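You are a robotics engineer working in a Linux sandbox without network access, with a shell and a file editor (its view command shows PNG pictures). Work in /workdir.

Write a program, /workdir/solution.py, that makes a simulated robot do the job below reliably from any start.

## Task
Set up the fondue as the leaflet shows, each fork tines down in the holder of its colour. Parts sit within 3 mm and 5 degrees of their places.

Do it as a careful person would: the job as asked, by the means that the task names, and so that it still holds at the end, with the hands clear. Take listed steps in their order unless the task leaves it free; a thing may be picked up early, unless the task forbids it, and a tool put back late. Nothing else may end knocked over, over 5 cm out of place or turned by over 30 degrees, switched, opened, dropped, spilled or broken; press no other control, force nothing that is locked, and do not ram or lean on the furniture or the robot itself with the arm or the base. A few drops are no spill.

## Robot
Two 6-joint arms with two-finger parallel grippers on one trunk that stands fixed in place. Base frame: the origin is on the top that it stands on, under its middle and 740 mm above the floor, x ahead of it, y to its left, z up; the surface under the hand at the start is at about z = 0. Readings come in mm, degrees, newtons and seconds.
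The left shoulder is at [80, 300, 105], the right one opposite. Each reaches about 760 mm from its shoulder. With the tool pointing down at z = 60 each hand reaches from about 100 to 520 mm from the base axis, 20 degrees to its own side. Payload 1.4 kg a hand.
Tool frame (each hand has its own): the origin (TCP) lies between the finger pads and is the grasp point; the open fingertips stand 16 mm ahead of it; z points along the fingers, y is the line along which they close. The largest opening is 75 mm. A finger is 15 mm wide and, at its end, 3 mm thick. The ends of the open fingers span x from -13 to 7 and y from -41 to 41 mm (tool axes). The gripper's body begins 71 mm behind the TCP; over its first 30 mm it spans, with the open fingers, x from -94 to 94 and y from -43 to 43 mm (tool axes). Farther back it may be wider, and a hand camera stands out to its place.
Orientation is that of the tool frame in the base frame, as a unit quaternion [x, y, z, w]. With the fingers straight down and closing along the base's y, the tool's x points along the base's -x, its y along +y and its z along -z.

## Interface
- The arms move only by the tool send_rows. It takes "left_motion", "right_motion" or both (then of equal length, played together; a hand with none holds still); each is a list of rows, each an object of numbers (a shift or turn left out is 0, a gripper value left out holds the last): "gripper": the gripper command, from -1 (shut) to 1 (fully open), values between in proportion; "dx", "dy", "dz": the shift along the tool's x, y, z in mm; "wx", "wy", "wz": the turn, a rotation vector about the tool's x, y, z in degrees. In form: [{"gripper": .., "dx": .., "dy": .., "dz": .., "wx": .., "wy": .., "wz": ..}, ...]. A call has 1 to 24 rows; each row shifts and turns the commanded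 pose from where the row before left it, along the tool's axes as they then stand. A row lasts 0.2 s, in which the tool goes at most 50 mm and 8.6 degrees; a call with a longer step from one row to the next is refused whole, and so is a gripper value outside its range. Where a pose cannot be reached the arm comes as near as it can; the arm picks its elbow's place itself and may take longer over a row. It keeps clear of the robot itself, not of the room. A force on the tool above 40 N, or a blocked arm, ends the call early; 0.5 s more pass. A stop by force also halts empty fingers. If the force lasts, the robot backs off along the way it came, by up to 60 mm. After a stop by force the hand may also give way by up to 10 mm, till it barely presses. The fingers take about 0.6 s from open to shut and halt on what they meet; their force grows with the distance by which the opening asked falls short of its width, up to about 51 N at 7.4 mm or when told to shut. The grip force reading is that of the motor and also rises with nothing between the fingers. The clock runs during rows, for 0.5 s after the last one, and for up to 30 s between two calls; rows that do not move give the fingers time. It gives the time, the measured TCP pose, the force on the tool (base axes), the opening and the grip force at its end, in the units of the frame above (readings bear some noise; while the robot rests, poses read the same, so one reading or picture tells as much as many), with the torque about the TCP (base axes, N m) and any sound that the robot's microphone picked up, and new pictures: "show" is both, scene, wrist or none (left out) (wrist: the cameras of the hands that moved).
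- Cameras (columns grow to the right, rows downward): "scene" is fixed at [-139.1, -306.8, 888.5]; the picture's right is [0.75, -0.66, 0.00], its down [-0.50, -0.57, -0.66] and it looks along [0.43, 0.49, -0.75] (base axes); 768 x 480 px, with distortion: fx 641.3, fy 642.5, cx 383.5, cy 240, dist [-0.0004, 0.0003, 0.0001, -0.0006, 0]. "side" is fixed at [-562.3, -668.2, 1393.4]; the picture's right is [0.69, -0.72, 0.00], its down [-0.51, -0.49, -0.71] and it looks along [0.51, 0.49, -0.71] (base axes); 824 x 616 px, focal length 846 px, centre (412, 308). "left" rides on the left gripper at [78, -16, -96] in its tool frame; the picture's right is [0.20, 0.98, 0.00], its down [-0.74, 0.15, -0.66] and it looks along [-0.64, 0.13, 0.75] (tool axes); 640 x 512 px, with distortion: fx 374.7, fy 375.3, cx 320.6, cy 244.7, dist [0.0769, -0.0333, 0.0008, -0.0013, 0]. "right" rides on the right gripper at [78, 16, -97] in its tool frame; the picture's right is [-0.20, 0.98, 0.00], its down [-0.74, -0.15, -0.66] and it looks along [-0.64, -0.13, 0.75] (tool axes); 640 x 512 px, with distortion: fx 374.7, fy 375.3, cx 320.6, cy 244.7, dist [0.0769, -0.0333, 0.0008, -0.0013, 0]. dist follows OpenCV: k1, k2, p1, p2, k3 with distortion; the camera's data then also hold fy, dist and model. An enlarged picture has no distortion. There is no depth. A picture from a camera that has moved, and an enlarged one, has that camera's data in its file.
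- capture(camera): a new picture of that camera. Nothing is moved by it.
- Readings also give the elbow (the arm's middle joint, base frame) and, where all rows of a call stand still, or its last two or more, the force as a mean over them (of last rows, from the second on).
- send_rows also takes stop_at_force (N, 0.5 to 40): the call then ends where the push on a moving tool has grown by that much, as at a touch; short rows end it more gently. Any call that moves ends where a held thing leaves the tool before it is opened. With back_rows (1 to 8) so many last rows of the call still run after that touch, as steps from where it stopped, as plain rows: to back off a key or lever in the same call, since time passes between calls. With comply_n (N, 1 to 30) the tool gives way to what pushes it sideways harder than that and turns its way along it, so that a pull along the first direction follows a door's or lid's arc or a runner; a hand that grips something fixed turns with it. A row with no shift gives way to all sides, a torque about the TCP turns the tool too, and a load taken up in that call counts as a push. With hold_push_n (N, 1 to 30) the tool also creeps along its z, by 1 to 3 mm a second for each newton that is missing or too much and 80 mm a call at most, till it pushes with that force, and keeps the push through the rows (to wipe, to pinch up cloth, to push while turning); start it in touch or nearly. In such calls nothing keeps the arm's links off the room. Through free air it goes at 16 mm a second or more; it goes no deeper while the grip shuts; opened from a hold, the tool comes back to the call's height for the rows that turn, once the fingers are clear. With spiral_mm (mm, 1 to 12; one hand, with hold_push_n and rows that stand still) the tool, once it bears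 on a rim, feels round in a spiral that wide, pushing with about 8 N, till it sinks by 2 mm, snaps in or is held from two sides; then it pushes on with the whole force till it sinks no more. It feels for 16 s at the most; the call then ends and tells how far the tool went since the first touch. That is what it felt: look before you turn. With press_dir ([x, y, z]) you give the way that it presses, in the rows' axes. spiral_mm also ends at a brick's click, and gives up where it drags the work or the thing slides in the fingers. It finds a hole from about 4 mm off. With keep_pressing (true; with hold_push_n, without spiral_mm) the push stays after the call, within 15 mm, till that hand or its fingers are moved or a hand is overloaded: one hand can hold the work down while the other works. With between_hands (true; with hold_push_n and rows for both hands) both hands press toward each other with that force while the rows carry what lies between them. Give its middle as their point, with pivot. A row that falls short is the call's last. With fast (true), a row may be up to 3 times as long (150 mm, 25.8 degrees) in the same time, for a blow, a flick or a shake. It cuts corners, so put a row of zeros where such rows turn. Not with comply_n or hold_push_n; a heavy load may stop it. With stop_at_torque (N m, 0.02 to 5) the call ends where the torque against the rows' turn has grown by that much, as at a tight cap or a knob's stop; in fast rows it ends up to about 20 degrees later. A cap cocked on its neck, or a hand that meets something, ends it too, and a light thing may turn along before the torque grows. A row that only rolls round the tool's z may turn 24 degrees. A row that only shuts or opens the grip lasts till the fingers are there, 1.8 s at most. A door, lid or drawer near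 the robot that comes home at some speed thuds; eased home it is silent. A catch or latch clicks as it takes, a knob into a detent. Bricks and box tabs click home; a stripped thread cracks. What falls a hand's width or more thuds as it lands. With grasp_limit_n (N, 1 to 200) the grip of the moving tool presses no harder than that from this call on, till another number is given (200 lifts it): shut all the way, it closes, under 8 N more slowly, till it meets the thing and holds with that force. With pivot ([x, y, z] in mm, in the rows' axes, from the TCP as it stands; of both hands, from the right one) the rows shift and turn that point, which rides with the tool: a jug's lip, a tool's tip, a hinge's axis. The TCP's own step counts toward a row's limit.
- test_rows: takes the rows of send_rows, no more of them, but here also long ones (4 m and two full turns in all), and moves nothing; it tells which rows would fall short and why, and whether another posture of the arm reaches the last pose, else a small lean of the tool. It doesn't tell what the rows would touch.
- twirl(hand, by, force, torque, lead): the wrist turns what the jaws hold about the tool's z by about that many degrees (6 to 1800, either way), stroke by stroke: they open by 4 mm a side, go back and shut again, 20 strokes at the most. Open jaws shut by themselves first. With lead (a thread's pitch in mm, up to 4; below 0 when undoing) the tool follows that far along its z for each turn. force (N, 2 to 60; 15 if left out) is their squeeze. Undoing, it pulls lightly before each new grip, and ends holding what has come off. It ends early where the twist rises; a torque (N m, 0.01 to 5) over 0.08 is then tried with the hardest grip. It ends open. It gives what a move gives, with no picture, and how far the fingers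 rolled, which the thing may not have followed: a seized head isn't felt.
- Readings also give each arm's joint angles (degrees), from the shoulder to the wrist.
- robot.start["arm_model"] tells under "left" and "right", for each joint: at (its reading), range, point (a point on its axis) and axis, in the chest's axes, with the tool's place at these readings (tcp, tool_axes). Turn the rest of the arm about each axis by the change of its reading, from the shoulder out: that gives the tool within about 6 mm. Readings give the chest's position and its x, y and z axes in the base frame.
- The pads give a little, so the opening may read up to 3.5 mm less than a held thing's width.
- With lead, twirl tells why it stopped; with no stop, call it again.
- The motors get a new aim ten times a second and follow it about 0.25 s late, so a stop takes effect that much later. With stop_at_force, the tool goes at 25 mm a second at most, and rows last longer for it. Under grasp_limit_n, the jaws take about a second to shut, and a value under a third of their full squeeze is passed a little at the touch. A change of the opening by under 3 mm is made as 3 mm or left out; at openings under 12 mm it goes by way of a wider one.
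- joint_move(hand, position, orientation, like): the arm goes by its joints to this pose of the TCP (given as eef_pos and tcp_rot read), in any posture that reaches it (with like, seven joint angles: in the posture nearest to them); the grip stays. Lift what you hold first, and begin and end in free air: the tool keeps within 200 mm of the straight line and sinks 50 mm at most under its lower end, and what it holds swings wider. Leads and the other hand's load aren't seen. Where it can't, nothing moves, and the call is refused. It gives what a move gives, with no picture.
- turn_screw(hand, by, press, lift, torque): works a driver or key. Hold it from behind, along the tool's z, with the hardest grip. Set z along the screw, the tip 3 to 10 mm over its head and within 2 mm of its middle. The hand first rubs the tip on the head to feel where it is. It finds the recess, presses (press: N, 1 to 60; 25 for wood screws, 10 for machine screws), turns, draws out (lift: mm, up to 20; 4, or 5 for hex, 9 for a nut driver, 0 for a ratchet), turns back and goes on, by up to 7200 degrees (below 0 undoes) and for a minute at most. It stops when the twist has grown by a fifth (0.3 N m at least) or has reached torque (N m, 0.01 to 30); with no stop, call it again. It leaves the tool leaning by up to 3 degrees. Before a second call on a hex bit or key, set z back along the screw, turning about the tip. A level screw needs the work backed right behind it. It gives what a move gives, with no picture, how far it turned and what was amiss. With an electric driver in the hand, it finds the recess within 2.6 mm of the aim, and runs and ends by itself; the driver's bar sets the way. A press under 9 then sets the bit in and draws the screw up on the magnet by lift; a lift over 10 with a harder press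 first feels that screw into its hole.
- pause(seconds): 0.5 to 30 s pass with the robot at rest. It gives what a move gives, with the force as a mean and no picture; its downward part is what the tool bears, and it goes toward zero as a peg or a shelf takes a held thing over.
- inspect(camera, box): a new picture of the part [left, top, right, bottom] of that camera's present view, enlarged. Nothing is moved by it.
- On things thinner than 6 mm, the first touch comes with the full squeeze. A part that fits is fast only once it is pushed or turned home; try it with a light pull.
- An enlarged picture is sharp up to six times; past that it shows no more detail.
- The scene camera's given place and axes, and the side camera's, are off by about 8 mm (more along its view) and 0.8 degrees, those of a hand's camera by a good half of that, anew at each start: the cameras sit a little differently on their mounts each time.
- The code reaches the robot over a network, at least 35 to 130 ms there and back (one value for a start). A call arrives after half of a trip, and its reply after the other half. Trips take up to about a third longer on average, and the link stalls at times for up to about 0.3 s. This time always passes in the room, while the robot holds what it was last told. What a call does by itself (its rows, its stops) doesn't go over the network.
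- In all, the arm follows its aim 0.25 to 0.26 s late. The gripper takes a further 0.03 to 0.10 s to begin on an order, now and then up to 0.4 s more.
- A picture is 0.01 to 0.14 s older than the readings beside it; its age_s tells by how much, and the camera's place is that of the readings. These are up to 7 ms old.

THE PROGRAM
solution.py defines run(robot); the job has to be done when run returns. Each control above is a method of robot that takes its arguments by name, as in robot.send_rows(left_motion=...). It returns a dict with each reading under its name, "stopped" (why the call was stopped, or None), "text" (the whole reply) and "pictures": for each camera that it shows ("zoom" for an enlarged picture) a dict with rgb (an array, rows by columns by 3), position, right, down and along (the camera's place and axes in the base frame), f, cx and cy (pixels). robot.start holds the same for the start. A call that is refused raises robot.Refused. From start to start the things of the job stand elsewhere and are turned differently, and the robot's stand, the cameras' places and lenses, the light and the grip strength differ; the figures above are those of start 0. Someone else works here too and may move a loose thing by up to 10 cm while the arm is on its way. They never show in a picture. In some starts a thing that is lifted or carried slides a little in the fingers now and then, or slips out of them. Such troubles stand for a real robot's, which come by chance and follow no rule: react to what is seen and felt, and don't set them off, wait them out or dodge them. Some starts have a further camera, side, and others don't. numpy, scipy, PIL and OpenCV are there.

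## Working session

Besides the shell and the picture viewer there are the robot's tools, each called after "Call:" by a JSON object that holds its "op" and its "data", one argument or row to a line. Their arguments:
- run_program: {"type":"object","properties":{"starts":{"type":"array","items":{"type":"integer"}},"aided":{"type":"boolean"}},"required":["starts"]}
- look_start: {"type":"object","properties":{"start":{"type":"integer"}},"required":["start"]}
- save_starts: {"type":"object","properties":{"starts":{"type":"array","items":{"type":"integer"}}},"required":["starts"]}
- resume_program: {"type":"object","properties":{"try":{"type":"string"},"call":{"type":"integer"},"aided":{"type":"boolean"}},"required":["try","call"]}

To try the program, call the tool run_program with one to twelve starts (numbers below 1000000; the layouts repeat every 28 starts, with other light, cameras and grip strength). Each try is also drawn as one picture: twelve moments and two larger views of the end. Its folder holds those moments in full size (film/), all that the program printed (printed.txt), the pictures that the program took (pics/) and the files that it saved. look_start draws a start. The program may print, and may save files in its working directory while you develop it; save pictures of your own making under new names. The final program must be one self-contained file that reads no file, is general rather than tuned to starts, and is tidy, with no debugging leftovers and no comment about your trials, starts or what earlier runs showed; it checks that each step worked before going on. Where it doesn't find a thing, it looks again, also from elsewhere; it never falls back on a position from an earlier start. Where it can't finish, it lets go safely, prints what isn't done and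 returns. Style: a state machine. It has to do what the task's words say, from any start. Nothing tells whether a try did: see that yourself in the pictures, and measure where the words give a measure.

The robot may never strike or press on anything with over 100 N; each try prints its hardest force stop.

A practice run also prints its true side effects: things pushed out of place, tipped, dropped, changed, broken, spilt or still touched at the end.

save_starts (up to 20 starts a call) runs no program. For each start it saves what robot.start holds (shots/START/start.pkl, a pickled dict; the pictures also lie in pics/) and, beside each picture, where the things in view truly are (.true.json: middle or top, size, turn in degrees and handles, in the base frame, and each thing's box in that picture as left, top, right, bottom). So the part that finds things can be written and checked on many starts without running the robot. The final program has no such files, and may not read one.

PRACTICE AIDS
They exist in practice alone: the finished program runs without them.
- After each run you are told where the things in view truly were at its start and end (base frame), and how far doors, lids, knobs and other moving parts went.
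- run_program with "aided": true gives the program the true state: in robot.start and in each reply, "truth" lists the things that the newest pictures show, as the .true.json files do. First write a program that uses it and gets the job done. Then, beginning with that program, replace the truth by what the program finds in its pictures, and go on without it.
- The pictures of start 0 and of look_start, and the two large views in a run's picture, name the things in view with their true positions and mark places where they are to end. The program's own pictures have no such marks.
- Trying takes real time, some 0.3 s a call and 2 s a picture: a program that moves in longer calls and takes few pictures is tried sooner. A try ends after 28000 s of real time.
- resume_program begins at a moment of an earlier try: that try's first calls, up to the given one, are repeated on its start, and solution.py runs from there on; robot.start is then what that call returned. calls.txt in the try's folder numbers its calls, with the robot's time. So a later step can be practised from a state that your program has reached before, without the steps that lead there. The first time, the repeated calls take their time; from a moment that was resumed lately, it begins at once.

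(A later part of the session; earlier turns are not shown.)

```bash
cd /workdir/dev; cat src/h_room.py src/i_watch.py
```

```text
# ---------------------------------------------------------------- the room: clearance, routes and places to look from

class Setback(Exception):
    """A step did not work out."""


def framed(cameras, spots, distance):
    """Which spots lie within distance and well inside the pictures of these hand cameras, clear of shut fingers."""
    local = carry(inv(cameras), spots)
    across, down = (local[..., i] / local[..., 2].clip(1) for i in (0, 1))
    return (np.abs(across) < 0.72) & (down > -0.54) & (down < np.minimum(1.2 * np.abs(across) - 0.22, 0.25)) & (norm(local) < distance)


def shortest_way(lengths, risks, toll, patience):
    """A way from stop 0 to stop 1 with a small sum of lengths and tolls. The more tolls were asked, the more risks are shunned."""
    costs = np.full(lengths.shape, np.nan)
    while True:
        asked = np.isfinite(costs).sum() / 4 + np.isinf(costs).sum() / 2
        hopes = np.where(np.isnan(costs), lengths * (1 + asked * risks) if asked < patience else np.inf, costs)
        totals, before = dijkstra(hopes, indices=1, return_predecessors=True)
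        if totals[0] == np.inf:
            return None
        way = [0]
        while way[-1] != 1:
            way.append(before[way[-1]])
        untried = [leg for leg in chain(way) if np.isnan(costs[leg])]
        if not untried:
            return way
        i, j = max(untried, key=lambda leg: hopes[leg])
        costs[i, j] = costs[j, i] = lengths[i, j] + toll(i, j)


class Room:
    LOW_CLUTTER, HIGH_CLUTTER = 170, 290      # how high things that are not part of the set may stand, near and far
    SWEEP = np.array([9, 9, 8, 5, 4, 3])      # mm that the hand moves for each degree of each joint, at most
    SCATTER = np.array([12, 10, 15, 15, 15, 25])

    def __init__(self, robot):
        self.belief, self.arms = Belief(), []
        self.arms += [Arm(robot, self.belief, name, self.arms) for name in ("left", "right")]
        self.slate, self.stack, self.forks = fondue_set()
        self.things = [self.belief.add(thing, np.ones(6)) for thing in (self.slate, *self.stack, *self.forks)]
        self.mast = Frame(shape=MAST)
        self.bare_votes, self.under = np.zeros(len(TABLE)), np.zeros(len(TABLE), bool)
        self.openness = np.full(TABLE_SIZE, -60.0)
        self.finger_skin = fingers(0).skin(3, 0.2)
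        self.link_skins = [shape.skin(40) for shape in LINKS]
        self.random = np.random.default_rng(0)

    @property
    def bare(self):
        return self.bare_votes > 0

    def other(self, arm):
        return self.arms[arm is self.arms[0]]

    def standing(self, without=()):
        return [thing for thing in self.things if thing.known and thing not in without]

    def obstacles(self, arm):
        return [*self.standing([arm.held]), self.mast, *self.other(arm).parts()]

    def claim(self, things):
        """Maps the ground that is bare or under these things; something unknown may stand on the rest, if that is wide."""
        for thing in things:
            self.under |= KDTree(carry(thing.world, thing.shape.surface)[:, :2]).query(TABLE[:, :2])[0] < 14
        unknown = np.pad(~(self.bare | self.under).reshape(TABLE_SIZE), 3, constant_values=True)
        unknown = ndimage.binary_opening(unknown, np.ones((3, 3)))[3:-3, 3:-3]
        if not unknown.all():
            signed = ndimage.distance_transform_edt(~unknown) - ndimage.distance_transform_edt(unknown)
            self.openness = TABLE_STEP * (signed - np.sign(signed) / 2)

    def room_from_clutter(self, arm, points):
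        """Distance of each point from where something unknown may stand."""
        reach = norm(points[..., :2] - arm.foot.world[:2, 3])
        height = np.clip(self.LOW_CLUTTER + 1.4 * (reach - 330), self.LOW_CLUTTER, self.HIGH_CLUTTER)
        cells = np.moveaxis((points - TABLE[0])[..., :2] / TABLE_STEP, -1, 0)
        return np.maximum(points[..., 2] - height, ndimage.map_coordinates(self.openness, cells, order=1, cval=-60))

    @staticmethod
    def nearest(points, obstacles):
        """Distance of each point from the nearest of the obstacles."""
        room, flat = np.full(points.shape[:-1], 45.0), points.reshape(-1, 3)
        low, high = flat.min(0), flat.max(0)
        for obstacle in obstacles:
            T = obstacle.world
            middle = carry(T, obstacle.shape.middle)
            if norm(middle - middle.clip(low, high)) < obstacle.shape.radius + 45:
                room = np.minimum(room, obstacle.shape.distance(carry(inv(T), flat)).reshape(room.shape))
        return room

    def clearance(self, arm, q, gap, obstacles, load=None, floor=0):
        """The room round each point of an arm, its hand and its load at these joint angles: from what is known, and from clutter."""
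        poses = [arm.foot.world @ T for T in link_poses(q)]
        points = np.vstack([self.finger_skin + np.outer(np.sign(self.finger_skin[:, 1] + 1e-9), (0, gap / 2, 0)), arm.body_skin])
        pads = 0.07 * (norm(points[:, [0, 2]]) - 25).clip(0)
        if load:
            points, pads = np.vstack([points, carry(load.T, load.shape.surface)]), np.r_[pads, np.zeros(len(load.shape.surface))]
        points = carry(poses[6], points)
        own = np.minimum(*(LINKS[i].distance(carry(inv(poses[i]), points)) for i in (0, 1)))
        upper_arm, *links = (carry(poses[i], self.link_skins[i]) for i in (1, 2, 3, 4))
        room = np.minimum(np.minimum(points[..., 2] - floor, own), self.nearest(points, obstacles)) - pads
        room = np.c_[room, self.nearest(np.concatenate([upper_arm, *links], 1), obstacles) - 10]
        return room, self.room_from_clutter(arm, np.concatenate([points, *links], 1))

    def room_to_move(self, arm, q):
        return [room.min(1) for room in self.clearance(arm, q, arm.gap, self.obstacles(arm), arm.held, 15)]

    @staticmethod
    def raised(arm, q, level):
        """Joint angles that bring the tool up to a level, unturned if the arm can do that."""
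        T = link_poses(q)[6]
        rise = max(level - T[2, 3], 0)
        straight = joint_angles(up(rise) @ T)
        return straight if arm.leeway(straight) > 2 else q - (0, rise / norm(T[:2, 3]) / RAD, 0, 0, 0, 0)

    def route(self, arm, goal):
        """Joint angles to pass through on the shortest clear way to the goal, found in a map of likely stops."""
        ends = np.array([arm.aimed(), goal])
        hands, spare = link_poses(ends)[6][:, :3, 3], np.array(self.room_to_move(arm, ends))

        def tolls(q):
            """What it costs to pass at these angles: near its ends a way may be about as tight as they are."""
            away = norm(link_poses(q)[6][:, None, :3, 3] - hands)
            wanted = np.minimum((spare[:, None] - 1.5 + 0.12 * away).min(2), 22)
            lack, exposure = (wanted - self.room_to_move(arm, q)).clip(0)
            return np.where(lack > 0.4 * wanted[0].clip(0), np.inf, 6 * lack + exposure + 0.1 * exposure ** 2)

        def toll(a, b):
            path, total = np.linspace(a, b, int(np.abs(b - a) @ self.SWEEP / 16) + 4)[1:-1], 0
            for part in (path[1::2], path[::2]):
                total += tolls(part).sum() if total < np.inf else 0
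            return total

        if arm.leeway(goal) < 0:
            raise Setback(f"the {arm.name} arm can't reach that far")
        if toll(*ends) < 3:
            return [goal]
        highs = np.array([[self.raised(arm, q, max(hand[2] + rise, hands[:, 2].max() + rise - 60)) for q, hand in zip(ends, hands)]
                          for rise in (20, 45, 80, 130, 200)])
        stops = np.vstack([ends, *highs, highs.mean(1)])
        for count in (120, 300):
            shares, spreads = self.random.uniform(-0.3, 1.3, (count, 1)).clip(0, 1), self.random.uniform(0.1, 2, (count, 1))
            drawn = ends[0] + shares * (ends[1] - ends[0]) + spreads * self.random.normal((0, -15, 0, 0, 0, 0), self.SCATTER, (count, 6))
            stops = np.vstack([stops, drawn[arm.leeway(drawn) > 2]])
            stops = stops[np.r_[True, True, tolls(stops[2:]) < 3]]
            low = np.exp(-link_poses((stops[:, None] + stops) / 2)[6][..., 2, 3] / 70)
            way = shortest_way(norm((stops[:, None] - stops) * self.SWEEP) / 16 + 4, 0.1 * low, lambda i, j: toll(stops[i], stops[j]), count)
            if way:
                return list(stops[way[1:]])
        raise Setback(f"no clear way for the {arm.name} arm")

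    def go(self, arm, goal):
        arm.swing(self.route(arm, goal), 0.5 if arm.held else 0.9)

    def park(self, arm):
        goal = np.array([10 * arm.side, -25, 85, 75, 0, 0])
        if np.abs(arm.aimed() - goal).max() > 5:
            self.go(arm, goal)

    def outlooks(self, arm, aims, distances, slant):
        """Joint angles and poses at random from which a hand's camera looks at these aims, leaning by up to slant."""
        count, random = len(aims), self.random
        cameras = (pose(p=aims) @ rz(random.uniform(0, 360, count)) @ ry(180 - random.uniform(0, slant, count))
                   @ up(-random.uniform(*distances, count)) @ rz(random.uniform(0, 360, count)) @ rx(-random.uniform(8, 24, count)))
        q = arm.angles(cameras @ inv(arm.camera.T))
        reachable = arm.leeway(q) > 4
        return q[reachable], cameras[reachable]

    @staticmethod
    def effort(arm, q):
        return 0.001 * np.abs(q - arm.tool.q) @ (1, 1, 1, 0.5, 0.5, 0.3)

    def roomy(self, arm, q):
        return np.minimum(*self.room_to_move(arm, q)) > 22

    def vantage(self, arm, spots, weights, liking):
        """Joint angles from which the hand's camera sees most of these spots on the table, and how much that is worth."""
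        q, cameras = self.outlooks(arm, spots[self.random.choice(len(spots), 6000, p=weights / weights.sum())], (300, 475), 45)
        eyes = cameras[:, :3, 3]
        worths = framed(cameras, spots, 600) * unit(eyes[:, None] - spots)[..., 2].clip(0) * weights
        factor = liking(eyes) * (1 - self.effort(arm, q))
        order, best, screens = np.argsort(-worths.sum(1) * factor), (None, 0.0), self.obstacles(arm)
        for batch in np.array_split(order, len(order) // 50 + 1):
            if not len(batch) or worths[batch[0]].sum() * factor[batch[0]] <= 1.1 * best[1]:
                break
            for i in batch[self.roomy(arm, q[batch])]:
                worth = worths[i] @ in_sight(spots, eyes[i], screens) * factor[i]
                best = (q[i], worth) if worth > best[1] else best
        return best
# ---------------------------------------------------------------- keeping the belief up to date with the hands' cameras

class Watch(Room):
    EXPECTED, SOUGHT = 0.62, 0.75               # the share of its edges that a thing has to show, where it is expected and elsewhere
    NUDGE = np.array([2.5, 2.5, 1, 1, 1, 2])    # how far a thing may have been pushed and still be followed

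    def __init__(self, robot):
        super().__init__(robot)
        self.holder_votes = np.zeros((len(HOLDERS), len(COLOURS)))

    def surroundings(self, thing):
        """Points on a thing, and where they would be with it in its seat if that is near."""
        foot, points = thing.world[:3, 3], carry(thing.world, thing.shape.surface)
        way = carry(thing.support.world, thing.offset) - foot if thing.offset else np.zeros(3)
        return np.vstack([points, points + way]) if norm(way) < 100 else points

    def view(self, arm, blockers, focus=None):
        """A new picture from a hand's camera, enlarged round a thing if one is given."""
        arm.calm()
        blockers = [part for each in blockers for part in each.parts()]
        part = View(arm.lens, arm.camera, blockers).narrow(self.surroundings(focus)) if focus else None
        return View(arm.picture(part), arm.camera, blockers)

    def sight_fingers(self, arm):
        """Finds how the hand's camera sits against its fingers."""
        for gap in (FULL_GAP, 40, 10):
            arm.rest(3, gap)
            view = self.view(arm, [])
            tips = Frame(parent=arm.tool, shape=fingers(arm.gap))
            fit = Fit(view, tips, [], self.belief.doubt(tips, view), starts=60)
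            if fit.share < self.SOUGHT:
                return False
            self.belief.learn(fit)
        return True

    def look(self, arm, focus=None):
        """Takes in a new picture from a hand's camera; tells of each thing that it should show whether it does."""
        view = self.view(arm, self.arms, focus)
        table = self.table_colour(view)
        things = sorted(self.standing(), key=lambda thing: -len(Trace(view, thing, self.standing()).points))
        present = [thing for thing in things if not thing.missing]
        seen = {thing: self.follow(view, table, thing) for thing in things}
        if lost := [thing for thing in present if thing.missing]:
            arm.distrust(min(0.15 * len(lost) ** 2, 1))
            seen |= {thing: self.follow(view, table, thing) for thing in lost}
        if not focus:
            seen |= {thing: True for thing in self.things if thing.missing and self.find(view, table, thing)}
            if seen.get(self.slate):
                self.read_holders(view, table)
                for thing in self.standing([self.slate]):
                    thing.missing |= thing.parent is None and self.inside_slate(thing)
            self.note_bare_table(view)
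        return collections.defaultdict(lambda: None, seen)

    def follow(self, view, table, thing):
        """Fits a thing where it is expected, or notes that it is missing there; gives None if too little of it is in view."""
        others, prior = self.standing([thing]), self.belief.doubt(thing, view)
        fit = Fit(view, thing, others, prior)
        loose, vague = thing.parent is None, np.trace(prior[:3, :3]) > 8 ** 2
        if fit.count >= 50 and fit.share < self.SOUGHT and not vague:
            nudged = Fit(view, thing, others, prior + np.diag(self.NUDGE ** 2))
            if nudged.share > max(self.SOUGHT, fit.share + 0.15):
                fit = nudged
                self.belief.loosen(thing.slots, self.NUDGE)
        if vague:
            seen = fit.count >= 35 and fit.share > self.SOUGHT and (not loose or looks_right(view, table, fit))
        else:
            seen = fit.count >= 20 and fit.share > self.EXPECTED
        if seen:
            self.belief.learn(fit)
            thing.missing = False
        elif loose and not thing.missing and fit.count >= 30 and (vague or fit.share < 0.5) and view.shows(thing, others) > 0.7:
            thing.missing = True
        return bool(seen) if seen or fit.count >= 40 else None

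    def inside_slate(self, thing):
        return not self.slate.missing and self.nearest(carry(thing.world, thing.shape.surface), [self.slate]).min() < -3

    def find(self, view, table, thing):
        """Searches a whole view for a thing."""
        others = [other for other in self.standing([thing]) if other.parent is not thing and not other.missing]
        fits = []
        for doubt in (thing.FOUND, thing.FALLEN)[:1 + thing.fallen]:
            def fitted(T):
                probe = Frame(T, shape=thing.shape)
                return Fit(view, probe, others, self.belief.doubt(probe, view) + np.diag(np.square(doubt)), (4, 4, 6, 4, 4, 6))

            for T in likely_poses(view, table, thing, others):
                fits.append(fitted(T))
                if fits[-1].share > 0.5 and ROUND < thing.period < 180:
                    fits += [fitted(T @ rz(spin)) for spin in range(ROUND, thing.period, ROUND)]
            fits = [fit for fit in fits if fit.share > self.SOUGHT and (fit.count > 150 or view.shows(fit.placed, others) > 0.8)
                    and looks_right(view, table, fit) and not self.inside_slate(fit.placed)]
            if fits:
                fit = max(fits, key=lambda each: each.gain)
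                thing.T, thing.known, thing.missing, fit.thing = fit.thing.T, True, False, thing
                self.belief.loosen(thing.slots, doubt, 0)
                self.belief.learn(fit)
                return True
        return False

    def read_holders(self, view, table):
        for votes, (x, y) in zip(self.holder_votes, HOLDERS):
            values = view.colours(carry(self.slate.world, circle(8, HOLDER_TOP + 0.5) + (x, y, 0)), self.standing())
            votes += [has_colour(values, table, colour).sum() for colour in COLOURS]
        order = max(itertools.permutations(range(len(HOLDERS))), key=lambda each: self.holder_votes[each, range(len(COLOURS))].sum())
        if (self.holder_votes[order, range(len(COLOURS))] > 0.6 * self.holder_votes.sum(1)[list(order)] + 4).sum() >= len(COLOURS) - 1:
            for fork, holder in zip(self.forks, order):
                fork.offset = (*HOLDERS[holder], HOLDER_FLOOR)

    def table_colour(self, view, sure=False):
        """The table's colour in a view: where it is known to be bare, else beside the things, else (unless sure) anywhere."""
        beside = ndimage.binary_dilation(self.under.reshape(TABLE_SIZE), iterations=2).ravel() & ~self.under
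        for spots in (self.bare, beside) if sure else (self.bare, beside, TABLE[:, 0] < 560):
            values = view.colours(TABLE[spots], self.standing())
            if len(values) >= 20:
                return np.median(values[values.sum(1) >= np.percentile(values.sum(1), 20)], 0)
        return None if sure else np.median(view.levels[3], (0, 1))

    def note_bare_table(self, view):
        self.claim([thing for thing in self.standing() if thing.parent is None])
        table = self.table_colour(view, True)
        shown = np.all([view.sees(TABLE + step, self.standing()) for step in circle(16, 0, 4)], 0)
        shown &= unit(view.world[:3, 3] - TABLE)[:, 2] > 0.6
        if shown.any() and table is not None:
            values = view.sample(view.project(TABLE[shown, None] + np.column_stack(grid(*[np.arange(-10, 11, 2.5)] * 2, [0])))[0], 1)
            bare = ~shown
            bare[shown] = (np.ptp(values.mean(2), axis=1) < 0.08 * table.mean()) & has_colour(values, table, "table").all(1)
            bare = ndimage.binary_opening(bare.reshape(TABLE_SIZE), np.ones((3, 3))).ravel()
            self.bare_votes = np.clip(self.bare_votes + shown * np.where(bare, 1, -0.6), -3, 3)
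            self.claim([])

    def look_from(self, arm, q, focus=None):
        self.go(arm, q)
        if not arm.held and arm.gap > 15:
            arm.rest(3, 10)
        return self.look(arm, focus)

    def explore(self, wanted, most):
        """Looks at the table from one place after another, as long as wanted(spots) gives weights for spots on it."""
        spots = TABLE[(TABLE % (2 * TABLE_STEP) == 0).all(1)]
        fresh, eyes_tried = np.exp(-(norm((spots - (400, 180, 0)) / (290, 480, 1)) ** 4)), []

        def liking(eyes):
            return np.prod([1 - 0.7 * np.exp(-(norm(eyes - eye) / 120) ** 2) for eye in eyes_tried], 0)

        while len(eyes_tried) < most and (weights := fresh * wanted(spots)).any():
            (q, _), arm = max(((self.vantage(arm, spots, weights, liking), arm) for arm in self.arms), key=lambda each: each[0][1])
            if q is None:
                break
            self.park(self.other(arm))
            self.look_from(arm, q)
            eyes_tried.append(arm.camera.world[:3, 3])
            fresh[framed(arm.camera.world, spots, 600)] *= 0.2

    def look_for(self, things):
        """Looks for those of these things that are missing, first near where they were; tells whether all are found."""
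        def wanted(spots):
            return sum(0.1 + 10 * np.exp(-(norm(spots - carry(thing.world, thing.shape.middle)) / 130) ** 2) if thing.known else 1
                       for thing in things if thing.missing)

        self.explore(wanted, 14)
        return not any(thing.missing for thing in things)

    def look_for_room(self):
        """Looks at the unmapped ground that both arms reach."""
        def wanted(spots):
            return (KDTree(TABLE[self.bare | self.under]).query(spots)[0] > 0) * np.exp(-(norm(spots - (330, 0, 0)) / 250) ** 2)

        self.explore(wanted, 3)

    @staticmethod
    def spread(thing, doubt):
        """By how many mm a thing's foot or top may be off, mainly sideways, given the doubt about its pose."""
        ends = [np.diag([1, 1, 0.6]) @ lever(UP * height)[:3] for height in (0, thing.shape.high[2])]
        return np.sqrt(max(np.linalg.eigvalsh(end @ doubt @ end.T).max() for end in ends))

    def vagueness(self, thing):
        return self.spread(thing, self.belief.doubt(thing, thing.support))

    def vagueness_after(self, arm, camera, thing, blockers):
        """The vagueness that an enlarged picture from this pose of a hand's camera would leave."""
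        view = View(arm.lens, Frame(camera), blockers + [Frame(camera @ inv(arm.camera.T), shape=fingers(10))])
        view.narrow(self.surroundings(thing))
        own, base = np.zeros((6, 6)), np.diag([0.3, 0.3, 0.3, 10, 10, 10])
        for each in {thing, thing.support, self.slate}:
            trace, shift = Trace(view, each, self.standing()), lever(each.world[:3, 3] - thing.world[:3, 3])
            (own if each is thing else base)[:] += (len(trace.points) > 30) * shift.T @ trace.promise() @ shift
        firmness = np.linalg.inv(self.belief.doubt(thing, thing.support) + 1e-6 * np.eye(6))
        return self.spread(thing, np.linalg.inv(firmness + own - own @ np.linalg.solve(own + base, own)))

    def best_outlook(self, arm, thing, eyes_tried):
        """The cost and the joint angles of the most telling look at a thing against its support."""
        q, cameras = self.outlooks(arm, np.tile(self.surroundings(thing).mean(0), (5000, 1)), (200, 600), 78)
        eyes, blockers, options = cameras[:, :3, 3], self.other(arm).parts(), [(np.inf, None)]
        costs = self.effort(arm, q) + norm(eyes - thing.world[:3, 3]) / 2000 + sum(np.exp(-(norm(eyes - eye) / 100) ** 2) for eye in eyes_tried)
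        for batch in np.array_split(np.arange(len(q)), len(q) // 40 + 1) if len(q) else ():
            options += [(max(self.vagueness_after(arm, cameras[i], thing, blockers), 0.6 * thing.sure) * (1 + costs[i]), q[i])
                        for i in batch[self.roomy(arm, q[batch])]]
            if len(options) > 60:
                break
        return min(options, key=lambda option: option[0])

    def study(self, thing, arms, sure):
        """Looks at a thing from the most telling places till its pose is that sure; gives the arm that saw it last, if any."""
        witness, eyes_tried = None, []
        while arms and len(eyes_tried) < 3 and self.vagueness(thing) > sure:
            (_, q), arm = min(((self.best_outlook(arm, thing, eyes_tried), arm) for arm in arms), key=lambda each: each[0][0])
            if q is None:
                break
            seen = self.look_from(arm, q, thing)[thing]
            if seen is False:
                self.belief.loosen(thing.slots, self.NUDGE)
            witness = arm if seen else None
            eyes_tried.append(arm.camera.world[:3, 3])
        return witness
```

```bash
cd /workdir/dev; cat src/j_plan.py
```

```text
# ---------------------------------------------------------------- choosing arms, grips, and places to pass things on

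HOVER = 22          # how far clear of a thing the fingers stop for a first look, and a part over its seat
DETOUR = 12         # what a hand-over costs against other ways


def withdrawn(grip, distance):
    """The tool's pose in the thing's frame, so far back from a grip."""
    return at(*grip.out * distance) @ grip.pose


def ends(grips):
    """The tool's poses in the thing's frame at these grips, and where the way to them begins."""
    return np.array([[withdrawn(grip, share * (grip.depth + HOVER)) for grip in grips] for share in (0, 1)])


class Planner(Watch):
    def seat(self, thing):
        """A thing's pose on its support."""
        return pose(self.slate.world[:3, :3], carry(thing.support.world, thing.offset))

    def target(self, thing):
        """Where to put a thing: as near to its place on the slate as to that on its support."""
        return (self.seat(thing) + self.slate.world @ at(*thing.place)) / 2

    @staticmethod
    def strain(arm, poses):
        """How near an arm comes to its limits in going through the poses along the first axis."""
        leeway = arm.leeway(arm.angles(poses)).min(0)
        return np.where(leeway > (0.5 if arm.held else 3.5), 40 / leeway.clip(1), np.inf)

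    def awkwardness(self, arm, poses, gap, obstacles):
        """The strain of these poses and how little room they leave; plans keep a margin that the grip, once taken, may use up."""
        costs = self.strain(arm, poses).ravel()
        for stage in poses.reshape(len(poses), -1, 4, 4):
            left = np.flatnonzero(np.isfinite(costs))
            for batch in np.array_split(left, len(left) // 300 + 1) if len(left) else ():
                room, from_clutter = self.clearance(arm, arm.angles(stage[batch]), gap, obstacles, floor=-1.5)
                least = room.min(1).clip(-5)
                costs[batch] += np.where(least > (-2 if arm.held else 0.3), 5 * np.exp(-least / 1.5), np.inf)
                costs[batch] += 0.25 * np.exp(-room.clip(0) / 6).sum(1) + 0.02 * (20 - from_clutter).clip(0, 60).sum(1)
        return costs.reshape(poses.shape[1:-2])

    def fixed(self, without):
        return [*self.standing([without]), self.mast]

    def pick_costs(self, arm, thing, T, grips):
        obstacles = [*self.fixed(thing), Frame(T, shape=thing.shape)]
        return self.awkwardness(arm, T @ ends(grips), max(grip.opening for grip in grips), obstacles) + [grip.cost for grip in grips]

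    def put_costs(self, arm, thing, goals, grips, depth):
        """The cost of bringing a thing down to each goal (rows) with each grip (columns), and of leaving it there."""
        held, left = goals[:, None] @ ends(grips)[:, None]
        gap = min(grips[0].width + 12, FULL_GAP)
        return self.awkwardness(arm, np.array([held, left, up(depth + HOVER) @ held]), gap, self.fixed(thing))

    def seat_costs(self, arm, thing, grips):
        return self.put_costs(arm, thing, self.seat(thing) @ rz(np.arange(0, 360, thing.period)), grips, thing.depth)

    def best_taking(self, arm, thing):
        """The cost and the grip with which an arm would best take a fork from the other, to seat it."""
        grips = [grip for grip in thing.grips if grip.kind == "take"][::len(TURNS)]
        if not grips:
            return np.inf, None
        costs = self.seat_costs(arm, thing, grips).min(0) + [grip.cost for grip in grips]
        return DETOUR + costs.min(), grips[costs.argmin()]

    def finish_costs(self, arm, thing):
        """For each of a thing's grips, the cost of seating it once this arm holds it so."""
        passed_on = np.where([grip.kind == "offer" for grip in thing.grips], self.best_taking(self.other(arm), thing)[0], np.inf)
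        return np.minimum(self.seat_costs(arm, thing, thing.grips).min(0), passed_on)

    def best_pick(self, thing, due, whim):
        """The arm and the grip (give or take a whim) to pick a thing up with: to seat it if it is due, else to set it down."""
        picks = np.array([self.pick_costs(arm, thing, thing.world, thing.grips) for arm in self.arms])
        if not np.isfinite(picks).any():
            thing.missing = thing.parent is None
            raise Setback(f"no hand can get at the {thing.name}")
        finishes = np.array([self.finish_costs(arm, thing) if due and np.isfinite(costs).any() else costs + np.inf
                             for arm, costs in zip(self.arms, picks)])
        for attempt in range(5):
            costs = picks + finishes.clip(None, 1000) + self.random.uniform(0, whim + 4 * attempt, picks.shape)
            i, k = np.unravel_index(costs.argmin(), costs.shape)
            if finishes[i, k] < np.inf or self.best_spot(self.arms[i], thing, thing.grips[k]) is not None:
                return self.arms[i], thing.grips[k]
            if attempt == 1:
                self.look_for_room()
        raise Setback(f"no free spot for the {thing.name}")

    @staticmethod
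    def present_grip(arm):
        return arm.grip._replace(pose=inv(arm.held.T))

    def best_seating(self, arm):
        """The turn with which an arm best seats what it holds, or None if it can't."""
        costs = self.seat_costs(arm, arm.held, [self.present_grip(arm)])[:, 0]
        return rz(costs.argmin() * arm.held.period) if np.isfinite(costs).any() else None

    def free_spots(self, thing):
        """Poses in which a thing would lie on bare table, and how much room each leaves round it."""
        bare = self.bare | (self.nearest(TABLE + (0, 0, 5), [Frame(thing.origin, shape=thing.shape)]) < 1)
        bare &= self.nearest(TABLE + (0, 0, 5), self.fixed(thing)) > 10
        poses = (pose(p=TABLE[bare])[:, None] @ rz(TURNS) @ thing.on_table).reshape(-1, 4, 4)
        outlines = carry(poses, thing.shape.surface[::5]) * (1, 1, 0)
        return poses, KDTree(TABLE[~bare]).query(outlines)[0].min(1)

    def best_spot(self, arm, thing, grip, passing_on=True):
        """Where an arm should set down a thing that it holds so, for one of the arms to seat it from there; or None."""
        poses, room = self.free_spots(thing)
        costs = self.strain(arm, poses @ ends([grip])) + np.where(room > 22, 250 / room.clip(22, 70), np.inf)
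        chosen = self.random.permutation(np.flatnonzero(np.isfinite(costs)))[:300]
        poses, costs, takers = poses[chosen], costs[chosen], []
        for taker in self.arms if passing_on else ():
            finishes = self.finish_costs(taker, thing)
            if np.isfinite(finishes).any():
                takers.append((taker, [each for each, cost in zip(thing.grips, finishes) if cost < np.inf], finishes[finishes < np.inf]))
        hopes = costs + np.min([(self.strain(taker, poses[:, None] @ ends(grips)[:, None]) + finishes).min(1)
                                for taker, grips, finishes in takers] or [0 * costs], 0)
        options = []
        for i in np.argsort(hopes)[:np.isfinite(hopes).sum()]:
            cost = costs[i] + self.put_costs(arm, thing, poses[i:i + 1], [grip], 0)[0, 0]
            if np.isfinite(cost) and takers:
                cost += min((self.pick_costs(taker, thing, poses[i], grips) + finishes).min() for taker, grips, finishes in takers)
            options += [(cost, i)] * bool(np.isfinite(cost))
            if len(options) == 10:
                break
        return poses[min(options)[1]] if options else None

    def best_meeting(self, giver, grip):
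        """Joint angles at which one arm offers its fork, and the turn about it with which the other takes this grip."""
        taker, fork, count = self.other(giver), giver.held, 4000
        places = self.random.uniform((200, -120, 140), (460, 160, 340), (count, 3))
        forks = pose(Rotation.from_quat(self.random.normal(size=(count, 4))).as_matrix(), places) @ up(-grip.pose[2, 3])
        gives = forks @ ends([self.present_grip(giver)])
        costs = self.strain(giver, gives) + 0.01 * places[:, 2]
        forks, gives, costs = forks[costs < np.inf], gives[:, costs < np.inf], costs[costs < np.inf]
        takes = forks[:, None] @ rz(TURNS) @ ends([grip])[:, None]
        hopes, options = costs[:, None] + self.strain(taker, takes), []
        for i in np.argsort(hopes.min(1))[:np.isfinite(hopes.min(1)).sum()]:
            q = giver.angles(gives[0, i])
            if min(room.min() for room in self.clearance(giver, q[None], giver.gap, self.fixed(fork), fork)) > 30:
                totals = costs[i] + self.awkwardness(taker, takes[:, i], grip.opening, [*self.fixed(fork), *giver.parts(q)])
                k = totals.argmin()
                if totals[k] < np.inf:
                    leaving = self.awkwardness(giver, gives[:, i:i + 1], giver.grip.opening, taker.parts(taker.angles(takes[0, i, k]), 12))
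                    options += [(totals[k] + leaving[0], i, k)] * bool(leaving[0] < np.inf)
            if len(options) == 25:
                break
        if not options:
            raise Setback(f"the hands can't meet with the {fork.name}")
        _, i, k = min(options)
        return giver.angles(gives[0, i]), grip._replace(pose=rz(TURNS[k]) @ grip.pose)
```

```bash
cd /workdir/dev; cat src/k_job.py; cat wrap.py
```

```text
# ---------------------------------------------------------------- taking hold of things and putting them down

class Hands(Planner):
    TOUCH = 18                                          # N; more than the joints' friction shows
    CLOSING = np.array([1.5, 1.5, 1.5, 2, 2, 2])        # how far a thing moves as fingers shut or open on it
    SLIDING = np.array([1.2, 0.1, 1.2, 0.3, 2, 0.7])    # how far it may creep in them, in the tool's axes

    def doubt_grip(self, arm, sigmas):
        reach = lever(arm.held.T[:3, 3] - (0, 0, 10))
        self.belief.loosen(arm.held.slots, reach @ np.diag(sigmas ** 2.0) @ reach.T)

    @staticmethod
    def gripping(arm):
        return max(arm.grip.width - 7, 0.8) < arm.gap < arm.grip.width + 4

    def lose(self, arm):
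        """Notes that what an arm held has fallen."""
        thing, arm.held = arm.held, None
        self.belief.hand_over(thing, None)
        arm.bear(None)
        thing.T = at(*carry(thing.world, thing.shape.middle)[:2], 0) @ thing.at_rest
        thing.missing = thing.fallen = True

    def check_held(self, arm, sliding=1.0, witness=None):
        """Looks how a thing sits in the hand."""
        thing = arm.held
        for sigmas in (sliding * self.SLIDING, 4 * self.CLOSING):
            if not self.gripping(arm):
                raise Setback(f"the {thing.name} has slipped from the hand")
            self.doubt_grip(arm, sigmas)
            seen = {witness and self.look(witness, thing)[thing], self.look(arm)[thing]}
            if True in seen and False not in seen:
                return
        if True not in seen:
            raise Setback(f"the {thing.name} is not in the hand as it should be")

    def grasp(self, arm, thing, grip):
        """Brings the open fingers round a thing and shuts them; gives False if it turns out to lie elsewhere."""
        def aim(distance):
            return thing.world @ withdrawn(grip, distance)

        arm.rest(3, grip.opening)
        planned = aim(0)
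        self.go(arm, arm.angles(aim(grip.depth + HOVER)))
        for distance, within in ((grip.depth + 5, 1.5), (3, 1.2), (0, 0.9)):
            if not self.look(arm)[thing] and distance:
                thing.missing = thing.parent is None
                raise Setback(f"the {thing.name} is not where it was")
            if apart(planned, aim(0), 30) > 15:
                return False
            arm.settle(aim(distance), np.array([0, 0, 12]), within, stop_at_force=self.TOUCH)
        arm.rest(4, 0)
        arm.grip = grip
        if not self.gripping(arm):
            arm.rest(3, grip.opening)
            self.belief.loosen(thing.slots, 3 * self.CLOSING)
            raise Setback(f"the fingers missed the {thing.name}")
        arm.held = thing
        self.belief.hand_over(thing, arm.tool)
        self.doubt_grip(arm, self.CLOSING)
        return True

    def withdraw(self, arm, thing, grip, gap):
        """Opens the fingers to a gap and draws them off a thing."""
        arm.rest(4, gap)
        arm.held = None
        arm.rebase()
        arm.draw_off(thing.world[:3, :3] @ grip.out * (grip.depth + HOVER))

    def line_up(self, arm, goal, depth, sure):
        """Glides a held thing down to just over its seat, which keeps the joints' friction steady; gives the arm that watches."""
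        thing, watchers = arm.held, [self.other(arm)] * (sure < np.inf)
        witness = self.study(thing, watchers, sure)
        for _ in range(5):
            for height in (15, 11, 7):
                arm.bring(up(depth + height) @ goal())
            self.check_held(arm, 0.25, witness)
            witness = self.study(thing, watchers, 1.6 * sure) or witness
            error = arm.bring(up(depth + 3) @ goal())
            if norm(error[:2]) < 1.2 + 2 * (not watchers) and norm(error[3:]) < 1.5:
                break
            arm.slide(up(depth + HOVER) @ goal() @ inv(thing.T))
        else:
            raise Setback(f"the {thing.name} can't be lined up")
        return witness

    def lower(self, arm, goal, depth):
        """Lowers a held thing into its seat in short steps, as long as it follows."""
        thing, height, step = arm.held, depth + 3, 5
        while height > 0:
            height, step = max(height - step, 0), 5 if height > depth - 15 else 9
            error = arm.bring(up(height) @ goal(), 0.4, stop_at_force=self.TOUCH)
            if error[2] < -5 or norm(error[:2]) > 5:
                raise Setback(f"the {thing.name} does not go down")
        arm.settle(goal() @ inv(thing.T), thing.T[:3, 3], 0.9, 3, stop_at_force=self.TOUCH)

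    def release(self, arm, goal, parent):
        """Gives a thing's weight over to what it stands on and opens the fingers."""
        thing = arm.held
        grip, resting = self.present_grip(arm), up(min(goal[2, 3] - thing.world[2, 3], 0) - 1) @ arm.tool.world
        self.belief.hand_over(thing, parent)
        self.belief.loosen(thing.slots, self.CLOSING)
        arm.bear(None)
        arm.slide(resting, pace=4)
        self.withdraw(arm, thing, grip, min(grip.width + 12, FULL_GAP))

    def put(self, arm, goal, depth=0, parent=None):
        """Brings what an arm holds into the pose that goal() gives, and leaves it there; gives the arm that watched."""
        thing, planned = arm.held, goal()
        self.go(arm, arm.angles(up(depth + HOVER) @ planned @ inv(thing.T)))
        self.check_held(arm)
        if parent and parent.missing or apart(planned, goal(), 30) > 15:
            raise Setback("the slate is not where it was")
        witness = self.line_up(arm, goal, depth, thing.sure if parent else np.inf)
        self.lower(arm, goal, depth)
        self.check_held(arm, 0.5, witness)
        miss = change(thing.world @ up(depth), goal() @ up(depth))
        if miss[2] < -3.5 or parent and norm(miss[:2]) > 4:
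            raise Setback(f"the {thing.name} is not in its seat")
        self.release(arm, goal(), parent)
        return witness

    def put_away(self, arm, passing_on):
        """Sets what an arm holds down on a free spot, or else where it came from; tells whether there was such a spot."""
        thing = arm.held
        if thing in self.forks:
            thing.face(-UP)
        spot = self.best_spot(arm, thing, self.present_grip(arm), passing_on)
        self.park(self.other(arm))
        self.put(arm, lambda: thing.origin if spot is None else spot, thing.depth * (spot is None))
        if self.look(arm)[thing] and thing in self.stack and spot is not None:
            self.belief.level(thing, None, 0)
        return spot is not None

    def misfit(self, thing):
        """How far a thing is from sitting in its place, as a share of what is allowed."""
        error = change(self.target(thing), thing.world)
        lean = angle_between(thing.world[:3, 2], self.slate.world[:3, 2])
        spin = abs(wrap(bearing((inv(self.slate.world) @ thing.world)[:3, 0]), thing.period)) if thing.period > ROUND else 0
        return max(norm(error[:3]) / 3, lean / 5, spin / 5)

    def verify(self, thing, sure, allowed):
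        """Looks at a thing in its place till its pose is sure, and checks how it sits."""
        thing.placed = False
        self.study(thing, self.arms, sure)
        if self.vagueness(thing) > 2.5:
            self.belief.hand_over(thing, None)
            thing.missing = thing.fallen = True
            raise Setback(f"the {thing.name} is not to be seen in its place")
        if self.misfit(thing) > allowed:
            raise Setback(f"the {thing.name} does not sit right")
        thing.placed = True


# ---------------------------------------------------------------- the job, as a state machine

class Job(Hands):
    """Each state is a method that gives the next one."""

    MOST_SETBACKS = 10          # with any one thing

    def __init__(self, robot):
        super().__init__(robot)
        self.troubles = Setback, Stopped, robot.Refused
        self.setbacks = collections.Counter()
        self.due = self.thing = self.arm = self.spin = None
        self.awake = False

    def run(self):
        state = self.wake
        while state:
            try:
                state = state()
            except self.troubles as trouble:
                print(f"Setback in {state.__name__}: {trouble}")
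                self.setbacks[self.thing] += 1
                state = self.recover if self.setbacks[self.thing] < self.MOST_SETBACKS else self.give_up

    def wake(self):
        for arm in self.arms:
            arm.swing([arm.aimed() - (0, 30, 0, 0, 0, 0)], 0.8)
        for arm in self.arms:
            self.park(arm)
            for turn_aside in (-25, 25, 0):
                if self.sight_fingers(arm):
                    break
                self.go(arm, arm.aimed() + (0, 0, 0, 0, turn_aside, 0))
        self.awake = True
        return self.survey

    def survey(self):
        self.look_for(self.things)
        return self.choose

    def choose(self):
        self.due = due = next((thing for thing in (*self.stack, *self.forks) if not thing.placed), None)
        if due is None:
            return self.review
        in_the_way = [thing for thing in self.stack[self.stack.index(due):] if thing.parent is self.slate] if due in self.stack else []
        self.arm = arm = next((arm for arm in self.arms if arm.held), None)
        self.thing = thing = arm.held if arm else [due, *in_the_way][-1]
        if not self.look_for([self.slate, thing]):
            raise Setback(f"the {thing.name if thing.missing else 'slate'} can't be found")
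        if thing.offset is None:
            self.slate.missing = True
            raise Setback("the holders' colours are not clear")
        if arm is None:
            return self.pick
        self.spin = self.best_seating(arm) if thing is due else None
        if self.spin is not None:
            return self.place
        if arm.grip.kind == "offer" and self.best_taking(self.other(arm), thing)[0] < np.inf:
            return self.hand_over
        return self.set_down

    def pick(self):
        thing = self.thing
        thing.origin, thing.placed, seated = thing.world, False, thing.parent is self.slate
        arm, grip = self.best_pick(thing, thing is self.due, 3 * self.setbacks[thing])
        self.park(self.other(arm))
        if self.grasp(arm, thing, grip):
            arm.bear(thing)
            arm.draw_off(UP * (HOVER + 15 + thing.depth * seated))
            self.check_held(arm)
        return self.choose

    def hand_over(self):
        giver, taker, fork = self.arm, self.other(self.arm), self.thing
        q, grip = self.best_meeting(giver, self.best_taking(taker, fork)[1])
        self.park(taker)
        self.go(giver, q)
        self.check_held(giver)
        if self.grasp(taker, fork, grip):
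            giver.bear(None)
            taker.bear(fork)
            self.withdraw(giver, fork, giver.grip, giver.grip.opening)
            self.check_held(taker, 1, giver)
            self.park(giver)
        return self.choose

    def set_down(self):
        if not self.put_away(self.arm, True):
            raise Setback(f"no free spot for the {self.thing.name}")
        return self.choose

    def place(self):
        arm, thing = self.arm, self.thing
        self.park(self.other(arm))
        witness = self.put(arm, lambda: self.target(thing) @ self.spin, thing.depth, self.slate)
        if witness:
            self.look(witness, thing)
        self.look(arm)
        self.verify(thing, thing.sure, 1.15 if thing in self.forks else 0.63 + 0.1 * min(self.setbacks[thing], 3))
        return self.choose

    def review(self):
        outer = [*self.stack[:1:-1], *self.forks]
        for thing in outer:
            self.belief.loosen(thing.slots, self.CLOSING)
        for self.thing in outer:
            self.verify(self.thing, 2 * self.thing.sure, 1.15 + 0.1 * min(self.setbacks[self.thing], 3))
        return self.finish

    def recover(self):
        if not self.awake:
            return self.wake
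        for arm in self.arms:
            arm.rest(2)
            if arm.held and arm.gap < max(arm.grip.width - 10, 0.8):
                self.lose(arm)
            if arm.held:
                self.belief.hand_over(arm.held, arm.tool)
                arm.bear(arm.held)
            if self.room_to_move(arm, arm.aimed()[None])[0][0] < 10:
                rise = arm.held.depth + HOVER if arm.held else 40
                arm.swing([self.raised(arm, arm.aimed(), arm.tool.T[2, 3] + rise * share) for share in (0.3, 0.6, 1)], 0.3)
        return self.choose

    def finish(self):
        for arm in self.arms:
            self.park(arm)
        print("The fondue is set up.")

    def give_up(self):
        print("Not done:", ", ".join(thing.name for thing in (*self.stack, *self.forks) if not thing.placed))
        for arm in self.arms:
            with contextlib.suppress(*self.troubles):
                if arm.held:
                    self.put_away(arm, False)
            with contextlib.suppress(*self.troubles):
                if arm.held:
                    arm.slide(up(-carry(arm.held.world, arm.held.shape.surface)[:, 2].min()) @ arm.tool.world, stop_at_force=8)
            with contextlib.suppress(*self.troubles):
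                if arm.held:
                    self.belief.hand_over(arm.held, None)
                    self.withdraw(arm, arm.held, arm.grip, arm.grip.opening)
                self.park(arm)


def run(robot):
    Job(robot).run()
"""Runs the job with a log (log.txt), overlays (ov/) and a record of all replies (rec.pkl)."""
import sys,os,pickle,traceback,time,types
import numpy as np, cv2
import build
M=types.ModuleType('fullsnap'); sys.modules['fullsnap']=M; SRC=open(os.environ['SRC']).read() if os.environ.get('SRC') else build.source(); open('full_used.py','w').write(SRC) if os.getcwd().startswith('/workdir/runs') else None
exec(compile(SRC,'/workdir/dev/full.py','exec'),M.__dict__); globals().update({k:v for k,v in M.__dict__.items() if not k.startswith('__')})
np.set_printoptions(precision=1,suppress=True,linewidth=200)
NAMES={'slate':'fondue slate','burner':'fondue burner','flame ring':'flame ring','stand':'pot stand','pot':'fondue pot','splash guard':'splash guard','lid':'fondue lid',**{c+' fork':c+' fondue fork' for c in COLOURS}}
class Log:
    f=None; n=0; t=0
    @classmethod
    def w(c,*a): c.f.write('%4d %5.0f '%(c.n,c.t)+' '.join(map(str,a))+'\n'); c.f.flush()
def pack(r):
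    r=dict(r)
    r['pictures']={k:{**p,'rgb':cv2.imencode('.png',p['rgb'],[cv2.IMWRITE_PNG_COMPRESSION,1])[1]} for k,p in r.get('pictures',{}).items()}; return r
def unpack(r):
    r=dict(r); r['pictures']={k:{**p,'rgb':cv2.imdecode(p['rgb'],1)} for k,p in r['pictures'].items()}; return r
class Rec:
    def __init__(s,robot,record=True):
        s.r=robot; s.start=robot.start; s.Refused=robot.Refused; s.last=robot.start; s.truth={t['name']:t for t in robot.start.get('truth') or []}; s.fresh=set(); s.out=open('rec.pkl','wb') if record else None
        if record: pickle.dump(pack(robot.start),s.out)
    def send_rows(s,**o): return s.call('send_rows',o)
    def pause(s,**o): return s.call('pause',o)
    def capture(s,**o): return s.call('capture',o)
    def inspect(s,**o): return s.call('inspect',o)
    def call(s,name,o):
        Log.n+=1
        try: r=getattr(s.r,name)(**o)
        except s.Refused as e:
            Log.w('REFUSED',e); s.out and pickle.dump(dict(refused=str(e)),s.out); raise
        if 'left_force' in r: s.last=r; Log.t=r['time_s']
        if s.out: pickle.dump({**pack(r),'call':o,'name':name},s.out); s.out.flush()
        for t in r.get('truth') or []:
            old=s.truth.get(t['name']); held=[a for a in s.job.arms if a.held and NAMES[a.held.name]==t['name']]
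            if not held and old and (norm(np.subtract(t['centre'],old['centre']))>1.9 or abs(t['tilt']-old['tilt'])>1.5): Log.w('   moved',t['name'],old['centre'],'->',t['centre'],'tilt',t['tilt'],'yaw',t['yaw'])
        s.truth.update({t['name']:t for t in r.get('truth') or []}); s.fresh={t['name'] for t in r.get('truth') or []}
        if r.get('stopped'): n='left' if 'left_motion' in o else 'right'; Log.w('STOPPED',n,r['stopped'],r[n+'_force'])
        if r.get('sound'): Log.w('SOUND',r['sound'])
        return r
def draw(view,things,seen,g=.8):
    im=np.ascontiguousarray((255*(view.rgb/255.)**g).astype('uint8'))
    for t in things:
        for p in Trace(view,t,things,6).pixels: cv2.circle(im,(int(p[0]*16),int(p[1]*16)),10,(0,255,255) if t in seen else (255,0,255),-1,cv2.LINE_AA,4)
    return im
fits=[]
_init=M.Fit.__init__
def init(s,view,thing,*a,**k): _init(s,view,thing,*a,**k); fits.append(s)
M.Fit.__init__=init
_app=M.Arm.approach
def approach(s,goal,point,*a,**k):
    e=_app(s,goal,point,*a,**k); Log.w('   app',s.name[0],'z %.0f'%carry(goal,point)[2],'err',e,'trim',s.trim,'F',np.array(s.robot.last[s.name+'_force'])); return e
M.Arm.approach=approach
class Ev:
    f=None; depth=0; job=None
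def names(J): return {**{t.name:t for t in J.things},**{a.name:a for a in J.arms},**{a.name+'.tool':a.tool for a in J.arms}}
def spy(cls,name):
    old=getattr(cls,name)
    def new(s,*a,**k):
        top=Ev.depth==0 and Ev.f and Ev.job; n=Log.n
        if top and name!='look':
            N={id(v):k for k,v in names(Ev.job).items()}
            pickle.dump((name,n,N.get(id(s)),[] if name=='note' else [('@',N[id(x)]) if id(x) in N else x for x in a]),Ev.f)
        Ev.depth+=1
        try: return old(s,*a,**k)
        finally: Ev.depth-=1
    setattr(cls,name,new)
for c,n in((M.Arm,'note'),(M.Arm,'bear'),(M.Belief,'loosen'),(M.Belief,'hand_over'),(M.Belief,'level')): spy(c,n)
class Dev(M.Job):
    pictures=True
    def snap(s,name):
        if name in('choose','wake','recover'): return
        os.makedirs('snap',exist_ok=True)
        class P(pickle.Pickler):
            def persistent_id(p,o): return 'robot' if o is s.robot else 'refused' if o is s.robot.Refused else 'none' if isinstance(o,M.View) else None
        with open('snap/%04d_%s.pkl'%(Log.n,name),'wb') as f: P(f).dump(s.__dict__ if False else s)
    def __init__(s,robot): s.robot=robot; robot.job=s; super().__init__(robot); Ev.job=s
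    def view(s,arm,bl,focus=None):
        s.lastview=super().view(arm,bl,focus)
        if s.looking:
            Ev.f and (pickle.dump(('look',Log.n,arm.name,[('@',focus.name) if focus else None]),Ev.f),Ev.f.flush()); Ev.depth+=1
        return s.lastview
    looking=False
    def look(s,arm,focus=None):
        fits.clear(); before={t:t.missing for t in s.things}; s.looking=True; d=Ev.depth
        try: verdicts=super().look(arm,focus)
        finally: s.looking=False; Ev.depth=d
        v=s.lastview; items=[]; seen=[t for t in s.things if verdicts[t]]
        for t in s.things:
            f=[f for f in fits if f.thing is t and f.count>=8]
            if f and (t in(s.thing,s.slate) or t not in seen and f[-1].count>=20 or before[t]):
                items.append('%s%s %d/%.2f'%('' if t in seen else '!',t.name[:5],f[-1].count,f[-1].share)+(' %s'%f[-1].step if t is s.thing and not before[t] else '')+(' MISSING' if t.missing else ' found' if before[t] else ''))
        t=s.thing; T=s.robot.truth
        if t and NAMES[t.name] in s.robot.fresh: items.append('err %s tilt %.1f/%s'%(carry(t.world,(0,0,78.5 if t in s.forks else t.shape.high[2]/2))-T[NAMES[t.name]]['centre'],angle_between(t.world[:3,2],UP),T[NAMES[t.name]]['tilt']))
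        if 'fondue slate' in s.robot.fresh and s.slate in seen: items.append('serr %s'%(carry(s.slate.world,(0,0,34))-T['fondue slate']['centre']))
        if t and t.offset and t.known and norm(s.seat(t)[:3,3]-t.world[:3,3])<100: items.append('vg %.2f'%s.vagueness(t))
        Log.w('  look',arm.name[0],'gap %.1f'%arm.gap+(' z%.1f d%d e%d'%(v.f[0]/375,norm(v.world[:3,3]-focus.world[:3,3]),90-angle_between(v.world[:3,3]-focus.world[:3,3],UP)) if focus and v else ''),'; '.join(items))
        if s.pictures:
            os.makedirs('ov',exist_ok=True); cv2.imwrite('ov/%04d.jpg'%Log.n,draw(v,s.standing(),seen)[...,::-1],[cv2.IMWRITE_JPEG_QUALITY,88])
        return verdicts
    def grasp(s,arm,thing,grip):
        T=thing.world@grip.pose; Log.w(' grasp',arm.name,thing.name,grip.kind,'tilt %.0f'%angle_between(T[:3,2],-UP),'at',T[:3,3],'q',arm.angles(T)); r=super().grasp(arm,thing,grip); Log.w(' grasped',r,'gap',arm.gap); return r
    def put(s,arm,goal,depth=0,parent=None):
        Log.w(' put',arm.name,arm.held.name,'at',goal()[:3,3],'q',arm.angles(goal()@inv(arm.held.T))); Log.goal=goal; return super().put(arm,goal,depth,parent)
    def withdraw(s,arm,thing,*a):
        if s.arm is arm and s.state!='hand_over': Log.w(' release: off goal',change(Log.goal(),thing.world),s.true_error(thing) if thing.parent else '')
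        return super().withdraw(arm,thing,*a)
    def misfit(s,thing): r=super().misfit(thing); Log.w(' MISFIT',thing.name,'%.2f'%r,change(s.seat(thing),thing.world),'abs',(inv(s.slate.world)@thing.world)[:3,3]-thing.place,s.true_error(thing)); return r
    def best_outlook(s,arm,thing,eyes): r=super().best_outlook(arm,thing,eyes); Log.w('  outlook',arm.name[0],'%.2f'%r[0]); return r
    def true_error(s,thing):
        T=s.robot.truth; a,b=T.get(NAMES[thing.name]),T.get('fondue slate')
        if not(a and b and thing.offset): return ''
        return 'TRUE %s tilt %s'%(carry(inv(at(*b['centre'][:2],0)@rz(b['yaw'])),a['centre'])-thing.place-(0,0,78.5 if thing in s.forks else thing.shape.high[2]/2),a['tilt'])
for name in 'wake survey choose pick hand_over set_down place recover finish give_up review'.split():
    def make(name):
        def state(s):
            s.state=name; s.snap(name)
            if name!='choose': Log.w(name.upper(),s.thing.name if s.thing else '')
            try: return getattr(M.Job,name)(s)
            except s.troubles as e: Log.w('SETBACK',name,type(e).__name__,e); raise
        state.__name__=name; return state
    if hasattr(M.Job,name): setattr(Dev,name,make(name))
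def run(robot,cls=Dev):
    Log.f=open('log.txt','w'); Log.n=0; Ev.f=open('events.pkl','wb'); Ev.job=None
    R=Rec(robot)
    try: cls(R).run()
    except Exception: Log.w(traceback.format_exc()); print('CRASH')
class Replay:
    class Refused(Exception): pass
    class End(BaseException): pass
    def __init__(s,d,until=10**9): s.f=open(d+'/rec.pkl','rb'); s.start=unpack(pickle.load(s.f)); s.n=0; s.until=until
    def send_rows(s,**o):
        s.n+=1
        if s.n>s.until: raise s.End
        try: r=pickle.load(s.f)
        except EOFError: raise s.End
        if 'refused' in r: raise s.Refused(r['refused'])
        assert r['call'].keys()==o.keys(),('diverged',s.n,r['call'].keys(),o.keys())
        return unpack(r)
    pause=capture=inspect=send_rows

def load(path,robot=None):
    class U(pickle.Unpickler):
        def persistent_load(u,k): return robot if k=='robot' else Replay.Refused if k=='refused' else None
    return U(open(path,'rb')).load()
```

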